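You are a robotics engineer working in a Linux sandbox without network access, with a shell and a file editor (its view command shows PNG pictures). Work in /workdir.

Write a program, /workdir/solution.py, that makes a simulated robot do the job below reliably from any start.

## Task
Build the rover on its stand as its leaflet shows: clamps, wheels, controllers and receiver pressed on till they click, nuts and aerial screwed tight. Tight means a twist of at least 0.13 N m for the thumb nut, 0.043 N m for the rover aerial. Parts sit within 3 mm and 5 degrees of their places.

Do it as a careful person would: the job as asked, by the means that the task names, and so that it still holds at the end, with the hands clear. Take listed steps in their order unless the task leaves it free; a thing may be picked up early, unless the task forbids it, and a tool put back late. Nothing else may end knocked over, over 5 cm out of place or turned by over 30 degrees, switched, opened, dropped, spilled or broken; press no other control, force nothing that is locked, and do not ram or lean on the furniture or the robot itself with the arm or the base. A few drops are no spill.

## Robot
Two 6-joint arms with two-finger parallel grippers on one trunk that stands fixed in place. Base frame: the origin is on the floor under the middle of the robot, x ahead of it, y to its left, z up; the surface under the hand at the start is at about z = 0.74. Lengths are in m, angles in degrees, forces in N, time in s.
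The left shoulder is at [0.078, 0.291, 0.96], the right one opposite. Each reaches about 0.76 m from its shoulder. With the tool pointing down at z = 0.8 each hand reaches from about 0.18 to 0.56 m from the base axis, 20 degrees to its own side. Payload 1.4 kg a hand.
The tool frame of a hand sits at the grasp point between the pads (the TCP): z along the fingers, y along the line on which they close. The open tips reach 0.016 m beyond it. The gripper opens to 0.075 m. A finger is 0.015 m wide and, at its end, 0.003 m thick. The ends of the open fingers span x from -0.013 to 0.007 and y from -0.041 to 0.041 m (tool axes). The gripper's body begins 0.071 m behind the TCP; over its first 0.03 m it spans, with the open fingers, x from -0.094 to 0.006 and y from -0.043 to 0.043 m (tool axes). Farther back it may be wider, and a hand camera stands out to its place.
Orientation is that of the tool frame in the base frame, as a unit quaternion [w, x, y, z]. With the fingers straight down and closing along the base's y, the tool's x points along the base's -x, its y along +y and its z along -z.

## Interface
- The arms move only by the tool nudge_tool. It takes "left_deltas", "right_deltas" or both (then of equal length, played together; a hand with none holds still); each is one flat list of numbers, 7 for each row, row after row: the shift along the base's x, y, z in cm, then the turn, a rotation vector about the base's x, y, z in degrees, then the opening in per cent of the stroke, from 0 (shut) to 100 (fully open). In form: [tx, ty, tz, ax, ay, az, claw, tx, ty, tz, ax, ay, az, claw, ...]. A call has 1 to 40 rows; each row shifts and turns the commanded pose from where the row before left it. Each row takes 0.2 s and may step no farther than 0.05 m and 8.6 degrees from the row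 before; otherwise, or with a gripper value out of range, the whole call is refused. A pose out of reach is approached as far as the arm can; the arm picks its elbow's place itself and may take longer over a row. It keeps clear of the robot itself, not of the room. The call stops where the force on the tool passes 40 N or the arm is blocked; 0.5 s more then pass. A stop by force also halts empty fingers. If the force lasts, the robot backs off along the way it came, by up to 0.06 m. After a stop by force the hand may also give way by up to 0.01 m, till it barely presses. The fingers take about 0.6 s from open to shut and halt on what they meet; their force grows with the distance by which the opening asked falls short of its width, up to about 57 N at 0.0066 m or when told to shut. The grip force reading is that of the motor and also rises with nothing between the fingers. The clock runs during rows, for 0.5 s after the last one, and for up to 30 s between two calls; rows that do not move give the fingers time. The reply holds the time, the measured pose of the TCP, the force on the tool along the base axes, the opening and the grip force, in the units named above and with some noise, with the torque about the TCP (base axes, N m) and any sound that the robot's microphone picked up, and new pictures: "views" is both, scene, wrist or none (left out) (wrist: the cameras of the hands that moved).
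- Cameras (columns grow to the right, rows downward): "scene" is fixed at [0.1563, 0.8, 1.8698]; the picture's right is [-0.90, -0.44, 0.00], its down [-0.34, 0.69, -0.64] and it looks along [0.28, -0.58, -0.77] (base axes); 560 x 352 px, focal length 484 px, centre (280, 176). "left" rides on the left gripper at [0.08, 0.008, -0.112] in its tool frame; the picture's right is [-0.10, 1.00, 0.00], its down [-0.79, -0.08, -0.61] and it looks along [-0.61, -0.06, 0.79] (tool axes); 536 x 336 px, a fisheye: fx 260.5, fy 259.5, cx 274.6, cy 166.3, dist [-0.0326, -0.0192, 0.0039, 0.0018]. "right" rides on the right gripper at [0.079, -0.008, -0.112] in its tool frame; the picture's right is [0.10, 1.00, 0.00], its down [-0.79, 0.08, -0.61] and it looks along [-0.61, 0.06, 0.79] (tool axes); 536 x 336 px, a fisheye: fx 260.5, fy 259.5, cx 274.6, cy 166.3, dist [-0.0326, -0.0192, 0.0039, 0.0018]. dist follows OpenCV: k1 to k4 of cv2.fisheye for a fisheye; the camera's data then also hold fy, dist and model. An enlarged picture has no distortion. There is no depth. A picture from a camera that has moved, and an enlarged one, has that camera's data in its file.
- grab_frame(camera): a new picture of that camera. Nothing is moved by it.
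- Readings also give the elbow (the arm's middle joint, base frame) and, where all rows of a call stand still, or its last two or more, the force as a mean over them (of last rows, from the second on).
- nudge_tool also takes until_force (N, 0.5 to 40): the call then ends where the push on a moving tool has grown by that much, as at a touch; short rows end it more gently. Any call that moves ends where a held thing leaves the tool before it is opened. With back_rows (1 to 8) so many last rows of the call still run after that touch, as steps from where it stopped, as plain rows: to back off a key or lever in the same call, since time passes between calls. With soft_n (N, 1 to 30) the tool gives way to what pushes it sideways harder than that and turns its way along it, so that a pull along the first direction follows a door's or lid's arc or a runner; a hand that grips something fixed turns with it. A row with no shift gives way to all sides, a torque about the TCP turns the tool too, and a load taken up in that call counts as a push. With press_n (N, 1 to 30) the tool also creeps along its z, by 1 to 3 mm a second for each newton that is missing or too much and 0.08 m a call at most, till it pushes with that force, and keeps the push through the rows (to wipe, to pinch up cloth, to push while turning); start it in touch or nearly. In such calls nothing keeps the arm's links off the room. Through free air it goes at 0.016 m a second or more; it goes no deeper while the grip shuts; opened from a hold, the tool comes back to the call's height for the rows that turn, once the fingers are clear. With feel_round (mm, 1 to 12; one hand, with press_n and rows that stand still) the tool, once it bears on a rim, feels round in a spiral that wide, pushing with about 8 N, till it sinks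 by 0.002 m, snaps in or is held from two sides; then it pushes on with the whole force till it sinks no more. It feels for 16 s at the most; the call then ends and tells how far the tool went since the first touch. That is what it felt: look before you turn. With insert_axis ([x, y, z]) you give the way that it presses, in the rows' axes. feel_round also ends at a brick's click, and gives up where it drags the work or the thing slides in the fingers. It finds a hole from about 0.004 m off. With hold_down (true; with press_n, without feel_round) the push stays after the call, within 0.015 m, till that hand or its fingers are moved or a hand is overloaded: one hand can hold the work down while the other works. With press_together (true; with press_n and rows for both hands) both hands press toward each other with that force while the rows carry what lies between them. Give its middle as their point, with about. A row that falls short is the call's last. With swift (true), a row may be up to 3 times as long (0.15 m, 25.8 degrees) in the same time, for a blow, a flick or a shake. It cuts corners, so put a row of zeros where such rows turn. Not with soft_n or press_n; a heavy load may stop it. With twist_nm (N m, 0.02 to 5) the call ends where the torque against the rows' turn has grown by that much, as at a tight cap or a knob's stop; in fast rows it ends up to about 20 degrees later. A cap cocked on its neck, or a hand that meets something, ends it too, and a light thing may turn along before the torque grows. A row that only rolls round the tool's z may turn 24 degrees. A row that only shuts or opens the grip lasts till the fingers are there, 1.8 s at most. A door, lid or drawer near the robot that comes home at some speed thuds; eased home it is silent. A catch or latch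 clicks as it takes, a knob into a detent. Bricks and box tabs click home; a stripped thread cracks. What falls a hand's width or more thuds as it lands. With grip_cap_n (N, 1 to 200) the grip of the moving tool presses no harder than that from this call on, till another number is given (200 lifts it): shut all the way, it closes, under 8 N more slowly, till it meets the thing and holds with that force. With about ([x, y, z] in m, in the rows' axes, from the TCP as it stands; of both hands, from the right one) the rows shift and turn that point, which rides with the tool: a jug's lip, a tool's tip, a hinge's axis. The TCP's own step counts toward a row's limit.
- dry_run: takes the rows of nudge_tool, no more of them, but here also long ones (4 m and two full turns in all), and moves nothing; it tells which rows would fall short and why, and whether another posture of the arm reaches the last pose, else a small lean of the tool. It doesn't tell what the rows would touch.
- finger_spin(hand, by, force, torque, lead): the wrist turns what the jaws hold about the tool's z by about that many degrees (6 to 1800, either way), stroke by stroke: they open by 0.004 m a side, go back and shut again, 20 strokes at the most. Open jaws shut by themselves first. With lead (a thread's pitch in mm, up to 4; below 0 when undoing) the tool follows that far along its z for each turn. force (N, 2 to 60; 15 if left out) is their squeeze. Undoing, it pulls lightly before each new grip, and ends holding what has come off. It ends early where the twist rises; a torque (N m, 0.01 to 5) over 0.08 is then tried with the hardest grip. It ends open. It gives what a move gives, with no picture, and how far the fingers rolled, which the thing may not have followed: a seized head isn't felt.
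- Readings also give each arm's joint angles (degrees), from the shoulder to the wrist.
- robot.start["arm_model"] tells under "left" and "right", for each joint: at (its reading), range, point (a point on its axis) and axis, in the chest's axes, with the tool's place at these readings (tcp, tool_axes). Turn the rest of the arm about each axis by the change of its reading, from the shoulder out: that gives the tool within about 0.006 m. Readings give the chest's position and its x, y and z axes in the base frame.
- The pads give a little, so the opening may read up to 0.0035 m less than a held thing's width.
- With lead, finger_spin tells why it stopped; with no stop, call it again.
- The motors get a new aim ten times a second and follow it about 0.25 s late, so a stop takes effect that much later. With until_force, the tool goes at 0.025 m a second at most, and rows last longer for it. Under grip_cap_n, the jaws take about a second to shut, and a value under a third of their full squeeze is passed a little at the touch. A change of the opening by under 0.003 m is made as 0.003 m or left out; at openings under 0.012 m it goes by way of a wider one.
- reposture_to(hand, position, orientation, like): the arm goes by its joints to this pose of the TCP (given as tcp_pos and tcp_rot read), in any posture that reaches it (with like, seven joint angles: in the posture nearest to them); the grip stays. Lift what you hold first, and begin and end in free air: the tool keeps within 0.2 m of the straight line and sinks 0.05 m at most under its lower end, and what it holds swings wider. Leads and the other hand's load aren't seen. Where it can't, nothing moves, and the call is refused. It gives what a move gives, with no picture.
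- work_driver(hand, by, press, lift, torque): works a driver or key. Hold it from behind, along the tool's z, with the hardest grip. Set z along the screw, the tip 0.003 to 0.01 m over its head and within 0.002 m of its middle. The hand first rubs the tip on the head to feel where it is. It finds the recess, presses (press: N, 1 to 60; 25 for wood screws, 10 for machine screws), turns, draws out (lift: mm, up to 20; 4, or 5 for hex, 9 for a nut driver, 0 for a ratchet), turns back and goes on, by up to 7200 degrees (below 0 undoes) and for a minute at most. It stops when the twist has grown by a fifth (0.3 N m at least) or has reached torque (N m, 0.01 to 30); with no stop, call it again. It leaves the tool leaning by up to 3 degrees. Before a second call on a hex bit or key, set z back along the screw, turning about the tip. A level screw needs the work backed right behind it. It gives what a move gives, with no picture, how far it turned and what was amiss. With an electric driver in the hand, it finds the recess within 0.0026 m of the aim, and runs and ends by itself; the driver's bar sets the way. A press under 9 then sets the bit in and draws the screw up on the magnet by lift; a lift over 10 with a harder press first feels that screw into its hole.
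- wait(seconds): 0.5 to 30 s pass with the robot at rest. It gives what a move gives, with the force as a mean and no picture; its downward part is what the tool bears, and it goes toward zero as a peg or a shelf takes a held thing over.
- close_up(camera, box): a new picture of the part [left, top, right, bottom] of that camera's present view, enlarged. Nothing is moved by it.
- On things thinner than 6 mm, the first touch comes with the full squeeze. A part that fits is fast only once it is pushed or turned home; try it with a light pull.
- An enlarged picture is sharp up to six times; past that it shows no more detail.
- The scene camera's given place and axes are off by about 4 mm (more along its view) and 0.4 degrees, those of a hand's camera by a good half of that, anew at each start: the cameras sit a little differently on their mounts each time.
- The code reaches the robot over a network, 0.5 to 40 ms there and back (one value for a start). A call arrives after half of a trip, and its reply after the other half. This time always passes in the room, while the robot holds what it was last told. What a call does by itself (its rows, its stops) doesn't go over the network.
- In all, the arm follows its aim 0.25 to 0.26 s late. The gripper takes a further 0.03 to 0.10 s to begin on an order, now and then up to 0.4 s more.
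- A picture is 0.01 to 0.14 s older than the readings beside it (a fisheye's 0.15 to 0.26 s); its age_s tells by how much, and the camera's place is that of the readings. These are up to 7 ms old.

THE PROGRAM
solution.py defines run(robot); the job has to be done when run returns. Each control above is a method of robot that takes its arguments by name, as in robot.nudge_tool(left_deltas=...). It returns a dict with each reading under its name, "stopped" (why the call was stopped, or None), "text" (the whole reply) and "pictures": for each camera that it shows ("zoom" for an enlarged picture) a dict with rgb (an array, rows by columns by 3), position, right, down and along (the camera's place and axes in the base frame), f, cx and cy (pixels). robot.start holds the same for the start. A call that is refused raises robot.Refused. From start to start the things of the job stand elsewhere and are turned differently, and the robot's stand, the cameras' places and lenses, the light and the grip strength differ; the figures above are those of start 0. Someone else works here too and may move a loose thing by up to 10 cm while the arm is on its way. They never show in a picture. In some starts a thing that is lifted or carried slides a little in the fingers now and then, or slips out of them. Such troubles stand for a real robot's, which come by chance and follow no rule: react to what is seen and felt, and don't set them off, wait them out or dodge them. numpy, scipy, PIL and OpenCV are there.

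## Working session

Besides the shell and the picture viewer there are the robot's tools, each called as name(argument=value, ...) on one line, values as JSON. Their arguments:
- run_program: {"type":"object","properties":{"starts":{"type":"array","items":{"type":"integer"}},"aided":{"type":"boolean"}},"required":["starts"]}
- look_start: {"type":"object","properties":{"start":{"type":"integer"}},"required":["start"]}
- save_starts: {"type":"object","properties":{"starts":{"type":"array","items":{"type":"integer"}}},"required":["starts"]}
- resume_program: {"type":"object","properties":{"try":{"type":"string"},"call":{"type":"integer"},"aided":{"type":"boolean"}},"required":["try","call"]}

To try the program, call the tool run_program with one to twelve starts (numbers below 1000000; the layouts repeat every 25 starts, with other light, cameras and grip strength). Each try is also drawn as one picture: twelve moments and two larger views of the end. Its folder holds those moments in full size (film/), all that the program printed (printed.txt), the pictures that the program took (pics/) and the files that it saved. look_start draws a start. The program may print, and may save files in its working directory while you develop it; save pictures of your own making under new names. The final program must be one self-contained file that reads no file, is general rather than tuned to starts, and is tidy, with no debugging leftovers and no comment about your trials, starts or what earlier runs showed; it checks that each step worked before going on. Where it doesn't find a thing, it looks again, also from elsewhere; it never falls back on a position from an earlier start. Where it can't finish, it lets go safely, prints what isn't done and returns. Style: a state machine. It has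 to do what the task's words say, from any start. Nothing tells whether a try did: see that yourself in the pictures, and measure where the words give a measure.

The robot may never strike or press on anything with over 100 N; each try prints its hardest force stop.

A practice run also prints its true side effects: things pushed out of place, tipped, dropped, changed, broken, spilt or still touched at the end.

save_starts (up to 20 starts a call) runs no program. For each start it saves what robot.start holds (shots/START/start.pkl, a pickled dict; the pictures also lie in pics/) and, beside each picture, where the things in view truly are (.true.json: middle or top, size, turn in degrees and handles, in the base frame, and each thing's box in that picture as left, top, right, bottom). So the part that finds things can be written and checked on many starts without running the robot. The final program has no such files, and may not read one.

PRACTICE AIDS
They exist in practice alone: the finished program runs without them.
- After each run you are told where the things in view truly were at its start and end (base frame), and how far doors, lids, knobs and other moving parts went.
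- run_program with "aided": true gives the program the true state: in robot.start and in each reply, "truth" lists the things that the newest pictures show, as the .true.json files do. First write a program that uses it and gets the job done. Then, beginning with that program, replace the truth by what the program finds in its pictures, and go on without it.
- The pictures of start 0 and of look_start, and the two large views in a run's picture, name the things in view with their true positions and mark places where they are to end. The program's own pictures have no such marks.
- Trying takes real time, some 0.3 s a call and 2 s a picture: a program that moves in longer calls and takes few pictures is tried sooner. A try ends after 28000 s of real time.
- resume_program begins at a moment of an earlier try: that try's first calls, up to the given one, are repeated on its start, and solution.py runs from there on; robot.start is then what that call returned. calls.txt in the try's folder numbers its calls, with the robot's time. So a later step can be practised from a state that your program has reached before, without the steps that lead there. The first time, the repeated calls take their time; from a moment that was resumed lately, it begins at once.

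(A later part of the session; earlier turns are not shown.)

```bash
cd /workdir; cat src/g_job.py; cat src/e_world.py
```

```text
from f_plan import *  #dev


# ---------------------------------------------------------------- the job

WALL_BESIDE_CHASSIS = 0.61
PARK = np.array([0, -50, 110, 85, 90, 0.0])
STANCES = ((25, 0, 0), (25, 0, 70), (35, 35, 30), (55, 0, 0), (40, 0, 0, 0.22), (35, -35, -30), (25, 0, -70), (10, 0, 0))
SEARCH_ORDER = (('chassis',), ('rack',), ('holder', 'deck', 'battery'),
                ('clamp', 'motor', 'nut', 'controller', 'receiver', 'wheel', 'aerial'))
SWEEP = [(x, y) for i, y in enumerate((-0.09, -0.27, -0.45, 0.09, 0.27, 0.45)) for x in (0.38, 0.55, 0.72)[::(-1) ** i]]
THREADS = {'nut': SimpleNamespace(length=4.6, pitch=0.8, tight=0.13, grip=50),
           'aerial': SimpleNamespace(length=3.5, pitch=0.8, tight=0.043, grip=28)}


class Seat:
    """A part's place on its base. The part comes from the side way, can first touch at the height rim (mm), is in
    its seat below the height inside, and is then left to rest, pressed till it clicks, poked or squeezed home, or
    screwed down."""

    def __init__(self, name, base, home, rim, inside, finish='rest', way=(0, 0, 1), poses=None):
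        self.name, self.base, self.home, self.poses = name, base, home, poses or [home]
        self.rim, self.inside, self.finish, self.way = rim * MM, inside * MM, finish, np.array(way, float)
        self.sway = ((0,), (0,))
        self.thing, self.fast, self.done = None, False, False


def motor_seat(x, side):
    """A motor comes down a little too far out, to pass the socket, and then moves in, to pass the wall."""
    seat = Seat('motor', 'chassis', shift(x, side * 35.4, 10) @ pose(rz(90 * side) @ ry(90)), SOCKET_TOP, 2.5)
    seat.sway = ((16.5, 18.5), (-0.6, 1.4))
    return seat


def clamp_seat(x):
    """A clamp is held with a finger under it, so it is left with its peg half in, leaning away from the hand."""
    poses = [shift(x, 0, SOCKET_TOP - 3.8) @ pose(ry(10) @ rx(side)) @ shift(z=12) @ CROSS for side in (-4, 4)]
    return Seat('clamp', 'chassis', shift(x, 0, SOCKET_TOP) @ CROSS, 5, 0.9, 'poke', poses=poses)


def wheel_seat(x, side):
    """A wheel is slid onto its shaft with a finger behind it, for which there is room only a little short of home."""
    home = shift(x, side * 63, 10) @ pose(rz(90 - 90 * side) @ rx(-90))
    return Seat('wheel', 'chassis', home, 10, 3.5, 'squeeze', (0, side, 0), [shift(y=2 * side) @ home])


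def screw_seat(name, x, foot, top):
    """A threaded part is left where its thread begins."""
    start = foot + THREADS[name].length
    return Seat(name, 'deck', shift(x, 0, foot), top - start, (top - start) / 2, 'screw', poses=[shift(x, 0, start)])


def leaflet():
    """The steps in the leaflet's order; within a step, the far places come first."""
    corners = list(itertools.product((AXLE, -AXLE), (1, -1)))
    return [*[motor_seat(x, s) for x, s in corners], clamp_seat(AXLE), clamp_seat(-AXLE),
            *[wheel_seat(x, s) for x, s in corners],
            Seat('battery', 'chassis', np.eye(4), 5.4, 2.7),
            Seat('deck', 'chassis', shift(z=POST_TOP), STUD_TOP - POST_TOP, 3),
            *[screw_seat('nut', x, DECK_FLOOR, STUD_TOP - POST_TOP) for x in (POST, -POST)],
            *[Seat('controller', 'deck', shift(x, 0, DECK_FLOOR + 1) @ CROSS, 3.3, 3, 'click') for x in (CONTROLLER_X, -CONTROLLER_X)],
            Seat('receiver', 'deck', shift(RECEIVER_X, 0, DECK_FLOOR + 1) @ CROSS, 3.3, 3, 'click'),
            screw_seat('aerial', MAST, MAST_FOOT, MAST_TOP)]


class Workbench:
    """The two arms and what is known of the things before them, with the basic moves and looks."""

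    def __init__(self, robot):
        self.robot, self.arms = robot, [Arm(hand, robot) for hand in SIDE]
        self.arms[0].other, self.arms[1].other = self.arms[::-1]
        self.things, self.frame, self.seats = [], [], leaflet()

    @property
    def chassis(self):
        return self.frame[0]

    def loose(self, name):
        return [t for t in self.things if t.name == name and t.parent is None]

    def missing(self):
        return [name for name in KINDS if sum(t.name == name for t in self.things) < KINDS[name].count]

    def points(self, without=None):
        return np.vstack([move(t.pose, SURFACES[t.name]) for t in self.things if t is not without and t.parent not in self.arms])

    def later_points(self, thing):
        """What will stand round a part by its turn: all that does now, and the parts fitted earlier with their ways in."""
        earlier = itertools.takewhile(lambda seat: seat.name != thing.name, self.seats)
        return np.vstack([self.points(thing)] + [
            move(self.chassis.pose @ nudged(seat.home, d * seat.way), SURFACES[seat.name])
            for seat in earlier if seat.base == 'chassis' and not seat.done for d in (0, 0.02 * (1 - seat.way[2]))])

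    def bodies(self, view, *without):
        """All that may hide something in a view."""
        back = inv(view.pose)
        near = [t for t in self.things if t not in without
                and view.inside(view.pixel(move(back @ t.pose, SURFACES[t.name][::5])), -10).any()]
        hands = []
        if hasattr(view, 'arm'):
            other = view.arm.other
            hands = [(fingers(round(view.width, 4)), view.tool), (fingers(round(other.width, 4)), back @ other.pose)]
        return [(t.solids, back @ t.pose) for t in near] + hands

    # ------------------------------------------------------------ moving

    def travel(self, arm, M, still=1):
        """Goes to M by the joints, with the other arm out of the way."""
        self.park(arm.other)
        self.swing(arm, M, still)

    def park(self, arm):
        if np.abs(inverse(arm.hand, arm.aim) - PARK).max() > 15:
            self.swing(arm, arm.at(PARK), 0)

    def swing(self, arm, M, still):
        """Keeps hand and load off the wall and high enough over all that stands on the table, with the elbow bent."""
        shape = hand_shape(STROKE)[2]
        if arm.load:
            shape = np.vstack([shape, move(arm.load.local, SURFACES[arm.load.name][::10])])
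        ceiling = max(TABLE + HEADROOM, self.points()[:, 2].max() + 0.02 if self.things else 0)
        start, end = arm.q, arm.joints(M)
        path = []
        for q in np.linspace(start, end, int(np.abs(end - start).max() / 6) + 2):
            P = arm.at(q)
            P = nudged(P, (0, max(0, -arm.wall_gap(P)), max(0, ceiling - move(P, shape)[:, 2].min())))
            path.append(arm.at(np.clip(arm.joints(P, min(q[2], ELBOW_STEADY)), LOW, HIGH)))
        arm.sag, arm.adrift = arm.sag / 2, arm.adrift or arm.rows > MOST_ROWS
        arm.follow(path + [M], still)

    def viewpoint(self, arm, target, lean, side=0.0, roll=0.0, distance=0.11):
        """A tool pose that shows the target, leaned as asked or as much more as the arm's reach needs."""
        for more in range(0, 60, 5):
            R = tool_axes(heading(target - shoulder(arm.hand)), lean + more, side) @ rz(roll)
            M = pose(R, target - distance * R[:, 2])
            M[2, 3] += max(0, TABLE + HEADROOM - move(M, hand_shape(STROKE)[2])[:, 2].min())
            if arm.room(M) > 4:
                return M
        return None

    def openness(self, arm, M, points, without=None):
        """The share of the points that nothing hides from the hand's camera at the tool pose M."""
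        back = inv(M @ arm.mount)
        points = move(back, points)
        bodies = [(t.solids, back @ t.pose) for t in self.things if t is not without and t.parent not in self.arms]
        return np.mean(cast(bodies, points / points[:, 2:])[0] > points[:, 2] - 2 * MM)

    def viewpoints(self, points, without=None, distance=0.11):
        """The arms and tool poses that show the points, best first."""
        found, target = [], points.mean(0)
        for arm, (side, roll) in itertools.product(self.arms, ((0, 0), (0, 90), (0, -90), (30, 0), (-30, 0))):
            M = self.viewpoint(arm, target, 20, side, roll, distance)
            if M is not None:
                cost = np.linalg.norm(target - shoulder(arm.hand)) + (abs(roll) + abs(side)) / 600 + arm.strain(M, 90)
                found.append((self.openness(arm, M, points, without) - cost, arm, M))
        return [f[1:] for f in sorted(found, key=lambda f: -f[0])]

    # ------------------------------------------------------------ looking

    def sight_chassis(self, view, tries=12):
        """The chassis's pose as a hand's view shows it, or None. The arm's calibration learns from the sight."""
        calibration, known = view.arm.calibration, self.chassis.pose
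        solids = self.chassis.solids + [s.moved(t.local) for t in self.frame[1:] for s in t.solids]
        guess, others = inv(view.pose) @ known, self.bodies(view, *self.frame)
        covariance = 2 * calibration.doubt(view, known)
        fit = locate(view, solids, guess, covariance + doubt([0.1] * 3 + [0.4] * 3), others, tries)
        if fit.found < 0.6:
            fit = max(fit, locate(view, solids, guess, covariance + doubt([0.7] * 3 + [3] * 3), others, 60), key=Fit.merit)
        trace('chassis', view, fit, solids, others, guess)  #dev
        if fit.found < 0.45:
            return None
        calibration.add(view, known, fit)
        view.pose = calibration.camera(view)
        return view.pose @ fit.pose

    def measure_camera(self, arm):
        """Finds how the camera sits on the hand from how it sees the fingers."""
        arm.open_to(0.03)
        view = arm.look(move(arm.pose, np.array([0, 0, -0.005])), 0.04)
        solids = fingers(round(view.width, 4), 'grey')
        fit = locate(view, solids, view.tool, doubt([0.2, 0.2, 0.2, 2, 2, 4], inv(view.tool)))
        trace('fingers', view, fit, solids, (), view.tool)  #dev
        arm.open_to(STROKE, 3)
        if fit.found > 0.4:
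            tip = np.array([0, 0, 0.01])
            arm.calibration.camera_shift = tip - move(inv(view.tool) @ fit.pose, tip)

    def calibrate(self, arm):
        """Looks at the chassis from many sides; returns how often it was found."""
        target = move(self.chassis.pose, np.array([0, 0, 0.01]))
        seen = 0
        for stance in STANCES:
            M = self.viewpoint(arm, target, *stance)
            if M is not None:
                self.travel(arm, M, 2)
                if not arm.calibration.sights:
                    self.measure_camera(arm)
                seen += self.sight_chassis(arm.look(target, 0.125), 150 if seen < 3 else 40) is not None
        return seen

    def add(self, thing, view):
        """Notes a thing with what it holds. The wheels stand in their racks as they will sit on that side of the rover."""
        self.things.append(thing)
        say('   found', thing.name, thing.pose[:3, 3] / MM, thing.merit)  #dev
        if thing.name == 'chassis':
            thing.put(pose(rz(heading(thing.pose[:, 0])), (*thing.pose[:2, 3], TABLE + STAND)))
            self.frame = [thing]
            for arm in self.arms:
                arm.wall = thing.pose[1, 3] - WALL_BESIDE_CHASSIS
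        seen = inv(view.pose) @ thing.pose
        for name, M in sorted(CONTENTS.get(thing.name, []), key=lambda held: -paint_match(view, MODELS[held[0]], seen @ held[1], ())):
            if name in self.missing():
                turn = 180 if name == 'wheel' and thing.pose[1, 3] < self.chassis.pose[1, 3] else 0
                self.things.append(Thing(name, thing.pose @ M @ pose(ry(turn)), rest=pose(M[:3, :3], UP * M[2, 3])))
                self.things[-1].home = thing

    def discover(self, view):
        """Notes all missing things that a view shows."""
        for names in SEARCH_ORDER:
            if self.frame or 'chassis' in names:
                for thing in detect(view, [n for n in names if n in self.missing()], self.things, self.bodies(view)):
                    self.add(thing, view)

    def look_from_above(self):
        for arm in self.arms:
            self.park(arm)
        view = overview(self.robot)
        keep(f'overview{len(self.things) or ""}', (view.rgb, view.f, view.centre, view.pose))  #dev
        self.discover(view)

    def look_round(self, point, radius=0.06):
        """Looks for missing things round a point on the table, with a hand's camera."""
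        point = np.r_[point[:2], TABLE + 0.008]
        ring = np.array([point + r * radius * rz(a)[:, 0] for r in (0.3, 1) for a in range(0, 360, 30)])
        for arm, M in self.viewpoints(ring, distance=0.18)[:1]:
            arm.claw = 100.0
            self.travel(arm, M, 2)
            view = arm.look(point, 0.17)
            trace('round', view, Fit(inv(view.pose) @ self.chassis.pose), self.chassis.solids[:2], (), inv(view.pose) @ self.chassis.pose)  #dev
            self.discover(view)

    def sweep(self, names):
        """Looks over the whole table, patch by patch, until none of these kinds is missing."""
        for x, y in SWEEP:
            if set(names) & set(self.missing()):
                self.look_round((x, self.chassis.pose[1, 3] + y))

    # ------------------------------------------------------------ planning

    def staging_places(self, thing):
        """Poses on free parts of the table where a part can be laid down to be taken anew."""
        shape, around = SURFACES[thing.name][::7], cKDTree(self.points(thing)[:, :2])
        sort, middle, places = KINDS[thing.name], self.chassis.pose[1, 3], []
        for yaw in range(0, 20 if thing.name in THREADS else sort.period, 20):
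            spots = [pose(rz(yaw), (x, middle + y, TABLE)) @ sort.rests[0]
                     for x in np.arange(0.32, 0.57, 0.04) for y in np.arange(-0.42, 0.33, 0.04)]
            places += [M for M in spots if around.query(move(M, shape)[:, :2], distance_upper_bound=0.022)[0].min() > 1]
        return places[::1 + len(places) // 250]

    def base_of(self, seat):
        return next(t for t in self.frame if t.name == seat.base)

    def targets(self, seat):
        M, around = self.base_of(seat).pose, self.points(seat.thing)
        return [Station(seat.name, M @ P, around, M[:3, :3] @ seat.way, turning=seat.finish == 'screw') for P in seat.poses]

    def sources(self, things, skews, around=None):
        """The stations of loose parts; at a skew, the shutting fingers are left to turn the part by that much."""
        return [Station(t.name, t.pose @ level(t.pose) @ pose(rz(skew)) @ inv(level(t.pose)),
                        self.points(t) if around is None else around, thing=t, skewed=skew != 0)
                for t in things for skew in skews if not (skew and t.home)]

    def awkward(self, thing):
        """Whether a loose part will be out of reach by its turn, or in the way before it."""
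        later = self.later_points(thing)
        if cKDTree(later[len(self.points(thing)):]).query(move(thing.pose, SURFACES[thing.name]))[0].min() < 4 * MM:
            return True
        return not any(station.can_take(self.arms) for station in self.sources([thing], (0, -15, 15), later))

    def by_stage(self, sources, targets):
        """The best carry of a part to a staging place from which it can go to one of the targets."""
        thing, found = sources[0].thing, []
        around = self.points(thing)
        stages = [Station(thing.name, P, around, UP) for P in self.staging_places(thing)]
        costs = [hope(self.arms, sources, [s]) + hope(self.arms, [s], targets) for s in stages]
        for i in np.argsort(costs)[:min(np.isfinite(costs).sum(), 12)]:
            first = best_carry(self.arms, sources, [stages[i]])
            second = first and best_carry(self.arms, [Station(thing.name, stages[i].pose, around)], targets)
            if second:
                first.cost, first.staged = first.cost + second.cost, True
                found.append(first)
            if len(found) == 4:
                break
        return cheapest(found)

    def route(self, things, seat):
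        """The next carry toward a seat: straight there if one grip suits both ends, else to a staging place."""
        targets = self.targets(seat)
        for skews in ((0,), (-15, 15), (-30, 30)):
            sources = [s for s in self.sources(things, skews) if s.can_take(self.arms)]
            direct = [s for s in sources if s.thing.rest is not None]
            best = best_carry(self.arms, direct, targets) if direct else None
            if best and best.cost < 4:
                return best
            for source in sorted(sources, key=lambda s: min(s.strain(arm).min() for arm in self.arms)):
                best = cheapest([best, self.by_stage([source], targets)])
                if best:
                    return best
        return None
from d_arms import *  #dev


# ---------------------------------------------------------------- finding things on the table

def kind(count, signs, rests=((np.eye(3), 0),), period=360):
    """How many there are, their signs (a paint, its middle in mm, its area in mm2), the ways they lie, their symmetry."""
    return SimpleNamespace(count=count, signs=signs, rests=[shift(z=z) @ pose(R) for R, z in rests], period=period)


KINDS = {
    'chassis': kind(1, [('orange', (-90, 0, 4), 100, 1500), ('dark', (0, 0, 5), 9000, 40000)], [(None, STAND / MM)]),
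    'rack': kind(2, [('wood', (62, 0, 5), 5000, 26000)]),
    'holder': kind(1, [('wood', (0, 0, 5), 500, 3500)], period=90),
    'deck': kind(1, [('blue', (0, 0, 4), 3500, 16000)]),
    'battery': kind(1, [('blue', (0, 0, 12), 900, 5500)], period=180),
    'clamp': kind(2, [('orange', (0, 0, 3), 250, 2400)], [(rx(90), 8)]),
    'motor': kind(4, [('red', (0, 0, -14.6), 50, 600)], [(ry(90), 9.9)]),
    'nut': kind(2, [('red', (0, 0, 7), 120, 900)], period=10),
    'controller': kind(2, [('red', (0, 0, 5), 50, 1500), ('any', (0, 0, 8), 200, 2400)], period=180),
    'receiver': kind(1, [('dark', (0, 0, 7), 200, 2000), ('any', (0, 0, 7), 300, 2400)]),
    'wheel': kind(4, [('yellow', (0, 0, 0), 200, 2500)], [(rx(-90), 27.6)]),
    'aerial': kind(1, [('black', (0, 0, 30), 300, 2500)], [(None, 0), (ry(90), 6.3)]),
}
WORK_AREA = np.array([[0.26, -0.78], [0.84, 0.56]])


def surface(solids, spacing=2.5 * MM):
    """Points along all edges of the solids, and more sparsely over their ends."""
    points = []
    for s in solids:
        ends = list(s.corners[s.edges[:, :2]])
        for ring in np.split(s.corners, 2):
            lines = [(ring[0], ring[1], ring[3], ring[2])] if len(ring) == 4 else []
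            for a, b, c, d in lines:
                n = int(np.linalg.norm(b - a) / (3 * spacing)) + 2
                ends += list(zip(np.linspace(a, b, n)[1:-1], np.linspace(c, d, n)[1:-1]))
        points += [np.linspace(a, b, int(np.linalg.norm(b - a) / spacing) + 2) for a, b in ends]
    points = np.vstack(points)
    return points[np.unique(np.round(points / (0.5 * spacing)), axis=0, return_index=True)[1]]


SURFACES = {name: surface(solids) for name, solids in MODELS.items()}


class Thing:
    """A thing that lies loose (on the table, in one of its rests), or rides on a parent: the chassis or an arm."""

    def __init__(self, name, M, merit=0.0, rest=None):
        self.name, self.local, self.parent, self.merit, self.rest = name, M, None, merit, rest
        self.home, self.gripped, self.spread = None, None, 8.0

    @property
    def pose(self):
        return self.local if self.parent is None else self.parent.pose @ self.local

    @property
    def solids(self):
        return MODELS[self.name]

    def put(self, M, parent=None):
        self.parent, self.local = parent, M if parent is None else inv(parent.pose) @ M


def with_contents(name):
    return MODELS[name] + [s.moved(M) for inner, M in CONTENTS.get(name, []) for s in MODELS[inner]]


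def stretch(point):
    """How far a point lies from the nearer shoulder, as seen from above."""
    return min(np.linalg.norm(point[:2] - shoulder(hand)[:2]) for hand in SIDE)


def within_reach(point):
    return stretch(point) < 0.8 and (point[:2] > WORK_AREA[0]).all() and (point[:2] < WORK_AREA[1]).all()


def blobs(view, paint, height, areas, others):
    """The places on the table of the patches of a paint that have the right size and belong to nothing known."""
    mask = (view.busy() if paint == 'any' else view.paints()[PAINTS.index(paint)] > 0.5).astype(np.uint8)
    for solids, M in others:
        for s in solids:
            corners = move(M, s.corners)
            if corners[:, 2].min() > 0.01 and s.paint != 'wood':
                cv2.fillConvexPoly(mask, cv2.convexHull(np.round(view.pixel(corners)).astype(np.int32)), 0)
    scale = view.f * MM / np.linalg.norm(view.ground(view.size / 2, height) - view.pose[:3, 3])
    brush = np.ones((int(2 * scale) * 2 + 1,) * 2, np.uint8)
    mask = cv2.morphologyEx(mask, cv2.MORPH_CLOSE, brush)
    if paint in ('any', 'black', 'dark'):
        mask = cv2.morphologyEx(mask, cv2.MORPH_OPEN, brush)
    _, _, stats, middles = cv2.connectedComponentsWithStats(mask)
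    for pixels, uv in zip(stats[1:, 4], middles[1:]):
        point, right, below = view.ground(uv + [(0, 0), (1, 0), (0, 1)], height)
        area = pixels * abs(np.cross(right - point, below - point)[2]) / MM ** 2
        if areas[0] < area < areas[1] and within_reach(point):
            yield point


def likelihood(view, solids, fit, others):
    """How surely a fit shows the thing (0 to 1), going by its edges, its paints and how much of it is in sight."""
    shown = len(patches(view, solids, fit.pose, others)[1]) / max(len(patches(view, solids, fit.pose)[1]), 1)
    paint = max(paint_match(view, solids, fit.pose, others), 0.6 * fit.found ** 2)
    return fit.found * paint * min(1.0, 0.3 + 1.4 * shown)


def recognise(view, name, rest, spot, point, others):
    """The best pose of a kind of thing that lies with its spot at point, and the merit of the fit."""
    sort, solids, back = KINDS[name], with_contents(name), inv(view.pose)
    size = np.linalg.norm(SURFACES[name] - spot, axis=1).max()
    scale = view.f / move(back, point)[2]
    reach = (0.009 + 0.2 * size) * scale
    view = view.crop(view.pixel(move(back, point)), reach + (size + 0.03) * scale)
    cell, finds = int(np.clip(round(size * scale / 20), 1, 4)), []
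    for yaw in np.arange(0, sort.period, 10 if size > 0.05 else 15):
        M = pose(rz(yaw)) @ rest
        M[:3, 3] = point - M[:3, :3] @ spot
        edges, faces = outline(view, solids, back @ M, others, 100), patches(view, solids, back @ M, others, 70)
        if len(edges[0]) >= 12:
            step, score = slide(view, back @ M, edges, faces, cell, reach)
            M[:3, 3] += view.ground(view.pixel(move(back, point)) + step, point[2]) - point
            finds.append((score, M))
    best = (np.eye(4), 0.0)
    for _, M in sorted(finds, key=lambda f: -f[0])[:3]:
        fit = snap(view, solids, back @ M, back @ M, doubt([0.5, 0.5, 8, 6, 6, 0.5], level(M)), others,
                   (3 * cell + 2, 2 * cell + 2, cell + 2, 3, 3, 2, 2))
        best = max(best, (view.pose @ fit.pose, likelihood(view, solids, fit, others)), key=lambda b: b[1])
    return best


def overlap(one, two):
    """Whether two things would stand in each other."""
    if 'rack' in (one.name, two.name):
        return False
    small, large = sorted((one, two), key=lambda t: np.ptp(SURFACES[t.name], axis=0).prod())
    points, shape = move(inv(large.pose) @ small.pose, SURFACES[small.name]), SURFACES[large.name]
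    return np.mean(((points > shape.min(0) - MM) & (points < shape.max(0) + MM)).all(1)) > 0.12


def detect(view, names, known, others):
    """The things of these kinds that a view shows beside the known ones, best first; others may hide them."""
    finds, things = [], []
    for name in names:
        for (paint, spot, *areas), rest in itertools.product(KINDS[name].signs, KINDS[name].rests):
            spot = np.array(spot) * MM
            finds += [Thing(name, *recognise(view, name, rest, spot, point, others), rest)
                      for point in blobs(view, paint, TABLE + move(rest, spot)[2], areas, others)]
    for thing in sorted(finds, key=lambda t: -t.merit):
        wanted = sum(t.name == thing.name for t in known + things) < KINDS[thing.name].count
        if wanted and thing.merit > 0.28 and not any(overlap(thing, t) for t in known + things):
            things.append(thing)
    return things


def overview(robot):
    """The work area as the scene camera sees it, pieced together from enlarged pictures."""
    whole = view_of(robot.start['pictures']['scene'])
    corners = np.array([(x, y, TABLE) for x in WORK_AREA[:, 0] for y in WORK_AREA[:, 1]])
    corners = move(inv(whole.pose), corners)
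    uv = whole.pixel(corners)
    low, high = np.maximum(uv.min(0), 0).astype(int), np.minimum(uv.max(0), whole.size).astype(int)
    zoom = corners[:, 2].mean() / whole.f / (0.9 * MM)
    tile, area = (whole.size / zoom).astype(int), cv2.convexHull(uv.astype(np.float32))
    centre = (whole.centre - low) * zoom
    size = tuple(int(v) for v in (high - low) * zoom)
    rgb = np.zeros(size[::-1] + (3,), np.uint8)
    starts = [np.linspace(a, b - t, int((b - a - t) / (t - 4)) + 2).astype(int) for a, b, t in zip(low, high, tile)]
    for corner in itertools.product(*starts):
        frame = (corner + tile * np.array([(0, 0), (1, 0), (1, 1), (0, 1)])).astype(np.float32)
        if cv2.intersectConvexConvex(area, frame)[0] > 0.05 * np.prod(tile):
            picture = robot.close_up(camera='scene', box=[int(v) for v in (*frame[0], *frame[2])])['pictures']['zoom']
            k = whole.f * zoom / picture['f']
            warp = np.array([[k, 0, centre[0] - k * picture['cx']], [0, k, centre[1] - k * picture['cy']]])
            cv2.warpAffine(np.ascontiguousarray(picture['rgb']), warp, size, rgb, borderMode=cv2.BORDER_TRANSPARENT)
    return View(rgb, whole.f * zoom, centre, whole.pose)
```

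```bash
cd /workdir; cat src/d_arms.py; cat src/b_models.py
```

```text
from c_vision import *  #dev


# ---------------------------------------------------------------- the arms and their calibration

STROKE = 0.075
PLAY = 0.11
HOME = np.array([0, 10, 90, 80, 90, 0.0])
LAG = np.array([0.11, 0.33, 0.16, 0.13, 0.14, 0.14])
STIFFNESS = np.array([1.4, 1.4, 1.4, 0.175, 0.175, 0.175])
MOST_LAG, MOST_FORCE, MOST_ROWS = 21, 34, 200
ELBOW_ROOM, ELBOW_STEADY = 30, 55
TRUNK_RADIUS, WRIST_RADIUS = 0.222, 0.065
PRESSES = (5, 12, 18, 24, 28, 32)
SLANTS = np.array([r * rz(a)[:2, 0] for r in np.arange(0, 0.36, 0.025) for a in range(0, 360, 15)])


class Trouble(Exception):
    """A step did not come off as planned."""


def steps_between(A, B, length, angle):
    """Poses on the straight way from A to B, at most that many metres and degrees apart."""
    way, turn = B[:3, 3] - A[:3, 3], turn_vector(B[:3, :3] @ A[:3, :3].T)
    n = int(max(np.linalg.norm(way) / length, np.linalg.norm(turn) / angle)) + 1
    return [pose(turn_matrix(turn * k / n) @ A[:3, :3], A[:3, 3] + way * k / n) for k in range(1, n + 1)]


def gap(A, B):
    """The turn (degrees) and the shift (millimetres) from A to B, along the base's axes."""
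    return np.r_[turn_vector(B[:3, :3] @ A[:3, :3].T), (B[:3, 3] - A[:3, 3]) / MM]


def beyond(M, x):
    """The pose whose gap from M is x."""
    return pose(turn_matrix(x[:3]) @ M[:3, :3], M[:3, 3] + x[3:] * MM)


class Arm:
    """One arm. 'read' and 'aim' are poses as the robot counts them; all others are true poses."""

    def __init__(self, hand, robot):
        self.hand, self.robot = hand, robot
        self.calibration, self.play, self.yaw = Calibration(hand), 0.0, None
        self.claw, self.load, self.sag, self.clicked, self.popped = 100.0, None, np.zeros(3), False, False
        self.lens = {k: robot.start['pictures'][hand][k] for k in ('f', 'cx', 'cy')}
        self.update(robot.start)
        self.aim, self.adrift, self.rows = self.read, False, 0
        self.other, self.tried, self.wall = None, [], -1.0
        self.mount = inv(self.read) @ camera_pose(robot.start['pictures'][hand])

    def update(self, reply):
        w, x, y, z = reply[self.hand + '_tcp_rot']
        self.read = pose(Rotation.from_quat([x, y, z, w]).as_matrix(), reply[self.hand + '_tcp_pos'])
        self.q = np.delete(np.array(reply[self.hand + '_joint angles'], float), 2)
        self.width = reply[self.hand + '_grip_width']
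        self.force = np.array(reply.get(self.hand + '_mean force', reply[self.hand + '_wrist_force']), float)
        self.torque = np.array(reply[self.hand + '_torque'], float)
        yaw = inverse(self.hand, self.read)[0]
        self.play = float(np.clip(self.play - (yaw - (self.yaw or yaw)), -PLAY, PLAY))
        self.yaw = yaw

    @property
    def pose(self):
        return self.calibration.tool(self)

    def joints(self, M, least_elbow=0.0):
        """The joint readings at which the tool truly stands at a pose, or at each of a stack of poses."""
        base, tool = self.calibration.ends()
        return inverse(self.hand, inv(base) @ M @ inv(tool), least_elbow) - self.calibration.offsets(self.play)

    def at(self, q):
        base, tool = self.calibration.ends()
        return base @ forward(self.hand, q + self.calibration.offsets(self.play)) @ tool

    def wall_gap(self, M):
        """How far hand and wrist keep from the wall on the robot's right, at a pose or at a stack of poses."""
        wrist = -M[..., 1, :3] @ (CRANK, 0, HAND) - WRIST_RADIUS
        return M[..., 1, 3] + np.minimum((M[..., 1, :3] @ PALM_CORNERS.T).min(-1), wrist) - self.wall

    def room(self, M, elbow=ELBOW_ROOM):
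        """How many degrees the joints keep from their ends at a pose, or at a stack of poses; below 0 is out of reach.
        Every three millimetres that the arm keeps from the trunk and from the wall count as a degree."""
        q = self.joints(M)
        yaw, pitch = np.radians(-SIDE[self.hand] * q[..., 0]), np.radians(q[..., 1:4].sum(-1))
        x, y = np.moveaxis(M[..., :2, 3] - M[..., :2, :3] @ (CRANK, 0, HAND), -1, 0)
        back = WRIST * np.sin(pitch).clip(0)
        trunk_gap = np.hypot(x - back * np.cos(yaw), y - back * np.sin(yaw)) - TRUNK_RADIUS
        return np.min([np.minimum(q - LOW, HIGH - q).min(-1), q[..., 2] + min(self.calibration.x[2], 0) - elbow,
                       trunk_gap / (3 * MM), self.wall_gap(M) / (3 * MM)], axis=0)

    def strain(self, T, room):
        """The cost of tool poses: it grows near the ends of the arm's reach, and near poses that this step has tried."""
        apart = [((T - M)[..., :3, :] / (0.3, 0.3, 0.3, 0.015)) ** 2 for M in self.tried]
        return 1.5 * np.exp(-np.abs(room) / 8) + sum(2 * np.exp(-d.sum((-1, -2))) for d in apart)

    def restate_aim(self):
        """Gives the robot the aim outright: its own creeps away over many rows, and jumps when a call ends early."""
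        x, y, z, w = Rotation.from_matrix(self.aim[:3, :3]).as_quat().tolist()
        self.adrift, self.rows = False, 0
        with contextlib.suppress(self.robot.Refused):
            self.update(self.robot.reposture_to(hand=self.hand, position=self.aim[:3, 3].tolist(), orientation=[w, x, y, z],
                                                like=np.insert(inverse(self.hand, self.aim), 2, 0).tolist()))

    def send(self, aims, still=0, **options):
        """Plays aims as rows, then stands still; returns why the call ended early, if it did."""
        if self.adrift:
            self.restate_aim()
        rows = []
        for M in aims:
            for way in steps_between(self.aim, M, 0.048, 8.4):
                for step in steps_between(self.aim, reachable(self.hand, way), 0.049, 8.5):
                    x = gap(self.aim, step)
                    rows.append([*(x[3:] / 10), *x[:3], self.claw])
                    self.aim = step
        rows += [[0, 0, 0, 0, 0, 0, self.claw]] * still
        self.rows += len(rows)
        for i in range(0, len(rows), 40):
            deltas = {self.hand + '_deltas': [float(v) for row in rows[i:i + 40] for v in row]}
            reply = self.robot.nudge_tool(**deltas, **options)
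            self.update(reply)
            self.clicked |= any(word in str(reply.get('heard')) for word in ('snap', 'click'))
            self.popped |= 'pop' in str(reply.get('heard'))
            stopped = reply['stopped'] or ('out of reach' in reply['text'] or self.q[2] < 12) and 'fell short'
            if stopped:
                self.aim, self.adrift, self.other.adrift = reachable(self.hand, self.read), True, True
                return stopped
        return None

    def led(self, poses):
        """Aims for a way through poses, with each joint led by as much as its friction holds it back."""
        q = self.joints(np.array([self.pose, *poses]))
        ways = np.diff(q, axis=0)
        return [nudged(forward(self.hand, a), self.sag) for a in q[1:] + LAG * np.tanh(ways * len(ways) / 0.08)]

    def follow(self, poses, still=1):
        stopped = self.send(self.led(poses), still)
        if stopped and 'left the tool' in stopped and not self.load:
            stopped = self.send(self.led(poses[np.argmin([np.abs(gap(self.pose, M)).sum() for M in poses]):]), still)
        if stopped:
            self.tried.append(poses[-1])
            raise Trouble(f'the {self.hand} arm {stopped}')

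    def line(self, M, step=0.012, still=1):
        self.follow(steps_between(self.pose, M, step, 400 * step), still)

    def come_to_rest(self):
        """Stretched far out, an arm goes on moving after its call has ended; this waits until it stands."""
        for _ in range(4 if self.q[2] < ELBOW_STEADY else 0):
            before = self.read
            self.send([], 1)
            if np.abs(gap(before, self.read)[3:]).max() < 1:
                break

    def allow_for(self, miss):
        self.sag = np.clip(self.sag + 0.4 * miss, -2.5 * MM, 2.5 * MM)

    def settle(self, M, slack, point=np.eye(4), tries=3):
        """Goes to M anew until a frame on the tool rests within slack (millimetres along the base's axes) of its place."""
        for _ in range(tries):
            self.come_to_rest()
            miss = (M @ point - self.pose @ point)[:3, 3]
            if (np.abs(miss) < np.array(slack) * MM).all():
                break
            self.allow_for(miss)
            self.line(M, still=0)

    def motions(self, M, point):
        """How each joint moves a point on the tool, which stands at M."""
        at = inv(self.calibration.ends()[0]) @ pose(None, point)
        return joint_motions(self.hand, self.joints(M) + self.calibration.offsets(self.play), at)

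    def pushing(self, M, force, point, twist=0.0):
        """The aim that makes the soft joints, held at M, press with force (N) at point and twist about the vertical."""
        motions = self.motions(M, point)
        torques = motions[3:].T @ np.asarray(force, float) * MM * 180 / np.pi + motions[2] * twist
        return forward(self.hand, self.joints(M) + torques / STIFFNESS)

    def straightest(self, M, push, point, force):
        """A force with that part along push, slanted no more than is needed to keep the wrist's lag behind its aim
        moderate and the aim within the joints' ranges; and the share by which it still goes beyond that."""
        motions = self.motions(M, point)
        forces = force * (push + SLANTS @ square_to(push))
        bends = forces @ motions[3:] * MM * 180 / np.pi / STIFFNESS
        q = self.joints(M) + bends
        shares = np.max([np.linalg.norm(bends @ motions[:3].T, axis=1) / MOST_LAG, np.linalg.norm(forces, axis=1) / MOST_FORCE,
                         1 + np.maximum(LOW - q, q - HIGH).max(1).clip(0) / 6], axis=0)
        return forces[shares.argmin()], shares.min() - 1

    def lean_on(self, M, force, point, steps=2, still=1):
        """Leans, held at the tool pose M, with a force at a point."""
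        way = gap(self.aim, self.pushing(M, force, point))
        return self.send([beyond(self.aim, way * k / steps) for k in range(1, steps + 1)], still)

    def press(self, M, push, point, forces=PRESSES):
        """Presses at a point along the direction push, ever harder, until something clicks. Each press eases off
        within its call, since an arm that ends a call far behind its aim counts as blocked."""
        light = forces[0] * push
        self.lean_on(M, light, point)
        for force, excess in (self.straightest(M, push, point, f) for f in forces[1:]):
            if self.clicked or excess > 0.7 or np.linalg.norm(np.cross(gap(M, self.pose)[3:], push)) > 7:
                break
            if self.send([self.pushing(M, light + k * (force - light), point) for k in (0.25, 0.5, 0.7, 0.85, 1, 1, 1, 0.6, 0.25, 0)]):
                break
            say('     press', force, excess, gap(M, self.pose), self.force)  #dev
        self.lean_on(M, 0.5 * push, point, steps=3)

    def open_to(self, width, still=2, **options):
        self.claw = float(np.clip(100 * width / STROKE, 0, 100))
        self.send([], still, **options)

    def look(self, centre, radius):
        """An enlarged picture of the ball of that radius round a point."""
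        self.come_to_rest()
        p = move(inv(self.pose @ self.calibration.mount @ self.mount), np.asarray(centre, float))
        angle, half = np.arctan2(np.hypot(p[0], p[1]), p[2]), self.lens['f'] * np.arctan(radius / np.linalg.norm(p))
        uv = self.lens['f'] * angle * (1 - 0.04 * angle ** 2) * p[:2] / (np.hypot(p[0], p[1]) + 1e-9)
        half = np.clip(half, 42, 166)
        uv = np.clip(uv + (self.lens['cx'], self.lens['cy']), half, np.array([536, 336]) - half)
        reply = self.robot.close_up(camera=self.hand, box=[int(v) for v in (*(uv - half), *(uv + half))])
        view = view_of(reply['pictures']['zoom'])
        view.arm, view.q, view.play, view.read, view.width = self, self.q, self.play, self.read, self.width
        view.local = inv(self.read) @ view.pose
        view.pose, view.tool = self.calibration.camera(view), inv(self.calibration.mount @ view.local)
        return view


class Calibration:
    """What one arm misreads: six joint offsets, its base's pose, a turn of its camera and a shift of its tool."""

    def __init__(self, hand):
        self.hand, self.sights, self.x, self.camera_shift = hand, [], np.zeros(18), np.zeros(3)
        self.pivot, hidden = pose(None, forward(hand, HOME)[:3, 3]), np.eye(18)
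        hidden[9:12, :6] = -joint_motions(hand, HOME, self.pivot)[3:]
        spread = hidden * [1, 0.8, 0.8, 3.5, 2.5, 3, 0.7, 0.7, 0.05, 10, 10, 5, 0.25, 0.25, 0.25, 1, 1, 2]
        self.covariance = spread @ spread.T
        self.prior = np.linalg.inv(self.covariance)

    def offsets(self, play):
        return self.x[:6] + np.r_[play, np.zeros(5)]

    def ends(self):
        """The errors of base and tool, as motions."""
        return self.pivot @ small_pose(self.x[6:12]) @ inv(self.pivot), shift(*self.x[15:])

    @property
    def mount(self):
        """The camera's error, as a motion in the tool's frame."""
        return pose(turn_matrix(self.x[12:15])) @ pose(None, self.camera_shift)

    def tool(self, state):
        """The true pose that goes with a reading."""
        base, tool = self.ends()
        return base @ forward(self.hand, state.q + self.offsets(state.play)) @ inv(forward(self.hand, state.q)) @ state.read @ tool

    def camera(self, view):
        return self.tool(view) @ self.mount @ view.local

    def slopes(self, view, frame):
        """How a thing at frame seems to move in the view for each number, and the noise that no number explains."""
        tool = inv(frame) @ self.tool(view)
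        J = -np.c_[joint_motions(self.hand, view.q + self.offsets(view.play), inv(self.ends()[0]) @ frame),
                   carry_over(inv(frame) @ self.pivot), carry_over(tool)]
        return J, 0.003 * np.outer(J[:, 0], J[:, 0]) + doubt([0.06, 0.06, 0.06, 0.3, 0.3, 0.3], tool)

    def doubt(self, view, frame):
        """The covariance of where the view shows a thing that stands at frame."""
        J, noise = self.slopes(view, frame)
        return J @ self.covariance @ J.T + noise

    def add(self, view, frame, fit):
        """Learns from the sight of a thing whose place is known."""
        sight = SimpleNamespace(q=view.q, play=view.play, read=view.read, local=view.local, frame=frame, pose=fit.pose,
                                covariance=np.linalg.inv(fit.information + 1e-3 * np.eye(6)))
        self.sights = self.sights[:8] + self.sights[8:][-14:] + [sight]
        for _ in range(3 if len(self.sights) < 8 else 1):
            information, pull = self.prior.copy(), -self.prior @ self.x
            for sight in self.sights:
                J, noise = self.slopes(sight, sight.frame)
                miss = six_numbers(inv(sight.frame) @ self.camera(sight) @ sight.pose)
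                noise = noise + sight.covariance
                odd = miss @ np.linalg.solve(noise + J @ self.covariance @ J.T, miss)
                weight = np.linalg.inv(noise) / max(1.0, odd / 15)
                information += J.T @ weight @ J
                pull += J.T @ weight @ miss
            self.covariance = np.linalg.inv(information)
            self.x = self.x + self.covariance @ pull
from a_geometry import *  #dev


# ---------------------------------------------------------------- solid models

class Solid:
    """A convex body between two matching polygons. An unseen one only hides and blocks."""

    def __init__(self, lower, upper, paint, seen=True):
        lower, upper = np.array(lower, float) * MM, np.array(upper, float) * MM
        n = len(lower)
        i = np.arange(n)
        j = (i + 1) % n
        self.corners = np.vstack([lower, upper])
        self.centre = self.corners.mean(0)
        self.radius = np.linalg.norm(self.corners - self.centre, axis=1).max()
        caps = [np.cross(p - p.mean(0), p[j] - p.mean(0)).sum(0) for p in (lower, upper)]
        normals = np.vstack([caps, np.cross(upper[j] - lower, upper - lower[j])])
        normals /= np.linalg.norm(normals, axis=1)[:, None]
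        anchors = np.vstack([lower[0], upper[0], lower])
        self.normals = normals * np.sign(((anchors - self.centre) * normals).sum(1))[:, None]
        self.offsets = (anchors * self.normals).sum(1)
        self.edges = np.vstack([np.c_[i, j, 0 * i, 2 + i], np.c_[n + i, n + j, 0 * i + 1, 2 + i],
                                np.c_[j, n + j, 2 + i, 2 + j]])
        self.sharp = (normals[self.edges[:, 2]] * normals[self.edges[:, 3]]).sum(1) ** 2 < 0.72
        self.paint, self.seen = paint, seen

    def moved(self, M):
        return Solid(*np.split(move(M, self.corners) / MM, 2), self.paint, self.seen)


def span(half, at=0.0):
    return at - half, at + half


def taper(lower, upper, zs, paint, seen=True):
    """A body between two upright rectangles, each given as (xs, ys)."""
    rings = [[(xs[0], ys[0], z), (xs[1], ys[0], z), (xs[1], ys[1], z), (xs[0], ys[1], z)]
             for (xs, ys), z in zip((lower, upper), zs)]
    return Solid(*rings, paint, seen)


def box(xs, ys, zs, paint, seen=True):
    return taper((xs, ys), (xs, ys), zs, paint, seen)


def rod(radii, zs, paint, x=0.0, sides=24, seen=True):
    a = np.arange(sides) * 2 * np.pi / sides
    rings = [np.c_[x + r * np.cos(a), r * np.sin(a), 0 * a + z] for r, z in zip(np.broadcast_to(radii, 2), zs)]
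    return Solid(*rings, paint, seen)


def fence(x, inner, outer, zs, paint, y=0.0):
    return ([box(span(outer[0], x), (y + s * inner[1], y + s * outer[1]), zs, paint) for s in (-1, 1)]
            + [box((x + s * inner[0], x + s * outer[0]), span(outer[1], y), zs, paint) for s in (-1, 1)])


AXLE, POST, POST_TOP, STUD_TOP, SOCKET_TOP = 62.1, 43.55, 33.2, 44.9, 20.35
WALL_INSIDE, WALL_TOP = 49.3, 15.6
DECK_FLOOR, MAST, MAST_FOOT, MAST_TOP = 3.0, 73.1, 8.2, 14.7
CONTROLLER_X, RECEIVER_X = 15.95, -71.45


def chassis_model():
    solids = [box(span(91.8), span(52.07), (-2.6, 0), 'dark'), box((-92, -88.3), span(51.9), (0, 6.4), 'orange'),
              *fence(0, (35.5, 18), (37.7, 20.2), (0, 5.4), 'dark')]
    for s in (-1, 1):
        wall = (s * WALL_INSIDE, s * 52.07)
        solids += [box(span(AXLE - 4.6), wall, (0, WALL_TOP), 'dark'),
                   *fence(s * AXLE, (7.46, 3.1), (10.04, 6.04), (0, SOCKET_TOP), 'dark'),
                   rod(4.55, (0, POST_TOP), 'brass', s * POST, 6),
                   rod(2.5, (POST_TOP, STUD_TOP - 1.5), 'steel', s * POST),
                   rod((2.5, 1.5), (STUD_TOP - 1.5, STUD_TOP), 'steel', s * POST),
                   box(span(25.9), (s * 52.7, s * 59.9), (-32.5, 4.7), 'wood'),
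                   box((s * 92.2, s * 98.4), span(16.9), (-32.5, 4.7), 'wood')]
        for e in (-1, 1):
            solids += [box((e * (AXLE + 4.6), e * 88), wall, (0, WALL_TOP), 'dark'),
                       box(span(4.6, e * AXLE), wall, (0, 5), 'dark')]
            solids += [box((e * AXLE + k * 10.43, e * AXLE + k * 13), (s * 6.5, s * WALL_INSIDE), (0, 7), 'dark')
                       for k in (-1, 1)]
    return solids


MODELS = {
    'chassis': chassis_model(),
    'motor': [rod((9, 10), (-28.5, -27.5), 'black'), rod(10, (-27.5, -24.7), 'black'), rod(10, (-24.7, -19.6), 'steel'),
              rod(10, (-19.6, -9.7), 'red'), rod(10, (-9.7, -3.6), 'steel'),
              box(span(9.7), span(9.7), (-3.6, 12.85), 'brass'), rod(3.5, (12.85, 18.1), 'brass'),
              rod(2.5, (18.1, 27), 'steel'), rod((2.5, 1.5), (27, 28.5), 'steel')],
    'clamp': [box(span(37.6), span(8), (0, 8.8), 'orange'), box(span(3), span(7), (-10.7, 0), 'orange'),
              taper((span(1.85), span(5.85)), (span(3), span(7)), (-11.9, -10.7), 'orange')],
    'wheel': [rod(27.7, span(7.95), 'black', sides=48), rod(19.6, span(9.9), 'yellow', sides=36),
              rod(2.6, (-9.92, -5), 'hole'), *[rod((26.8, 25.85), (s * 7.95, s * 9.88), 'black', sides=48) for s in (-1, 1)]],
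    'battery': [box(span(35.15), span(17.5), (0, 18.85), 'blue')],
    'deck': [box(span(88), span(26), (0, DECK_FLOOR), 'blue'),
             *[box(span(88), (s * 23.7, s * 26), (DECK_FLOOR, 9.5), 'blue') for s in (-1, 1)],
             *[s for x in (CONTROLLER_X, -CONTROLLER_X) for s in fence(x, (11.35, 15.85), (13.6, 18.1), (DECK_FLOOR, 7.3), 'blue')],
             *fence(RECEIVER_X, (10.85, 17.3), (13.05, 19.55), (DECK_FLOOR, 7.3), 'blue'),
             *[rod(3, (0.01, DECK_FLOOR + 0.01), 'hole', s * POST) for s in (-1, 1)],
             rod(6.5, (DECK_FLOOR, MAST_FOOT), 'brass', MAST, 6), rod(2.5, (MAST_FOOT, MAST_TOP - 1.5), 'steel', MAST),
             rod((2.5, 1.5), (MAST_TOP - 1.5, MAST_TOP), 'steel', MAST)],
    'nut': [rod(9.92, (3.2, 13.1), 'red'), rod(6.2, (0, 3.2), 'red'), rod(2.8, (1, 13.12), 'hole')],
    'controller': [box(span(15.45), span(10.75), (0, 7.4), 'red'), box(span(13.45), span(9.8), (7.4, 8.7), 'steel'),
                   *[box(span(0.47, 3.71 * k), span(9.8), (8.7, 16.1), 'steel') for k in np.arange(-3.5, 4)]],
    'receiver': [box(span(17.1), span(11), (0, 13.7), 'dark'), box((-15.1, 6.05), span(9.1), (13.7, 13.72), 'white')],
    'aerial': [rod(6.3, (0, 28.7), 'black'), rod((6.3, 4.25), (28.7, 34.2), 'black'), rod((4.25, 3.5), (34.2, 77.6), 'black'),
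               rod((3.5, 2.35), (77.6, 80), 'black')],
    'holder': [box(span(21.8), span(21.8), (0, 3.3), 'wood'), *fence(0, (8.3, 8.3), (13.4, 13.4), (3.3, 13.7), 'wood')],
    'rack': [box((-33, 139), span(48), (0, 5), 'wood'), *fence(73, (8.3, 4.4), (15, 11), (5, 16.7), 'wood'),
             rod(2.2, (5, 14), 'wood', 122, 8),
             *[s for y in (-26, 26) for s in fence(0, (22, 11.5), (25.5, 15), (5, 10), 'wood', y)]],
}
CONTENTS = {'rack': [('wheel', pose(rx(-90), (0, y * MM, 33 * MM))) for y in (-26, 26)],
            'holder': [('aerial', shift(z=3.3))]}

FINGER = [((-5.6, 6), (0, 2.8), 16), ((-22, 6), (0, 6.4), -5.5), ((-40.5, 6), (0.85, 15.8), -30),
          ((-94, 6), (3, 27), -70)]
PALM = [box((-100, 6.5), span(45), (-102, -70), 'finger', False),
        box((-100, -14), span(30), (-200, -102), 'finger', False),
        box((-14, 80), span(14), (-136, -124), 'finger', False),
        box(span(14, 84), span(22), (-132, -104), 'finger', False)]
PALM_CORNERS = np.vstack([s.corners for s in PALM])


@functools.lru_cache(64)
def fingers(width, paint='finger'):
    """The two fingers in the tool's frame, at an opening given in metres."""
    sides = [[((xs, [s * (y + width / MM / 2) for y in ys]), z) for xs, ys, z in FINGER] for s in (-1, 1)]
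    return [taper(a[0], b[0], (a[1], b[1]), paint, b[1] > -40) for rings in sides for a, b in zip(rings, rings[1:])]
```

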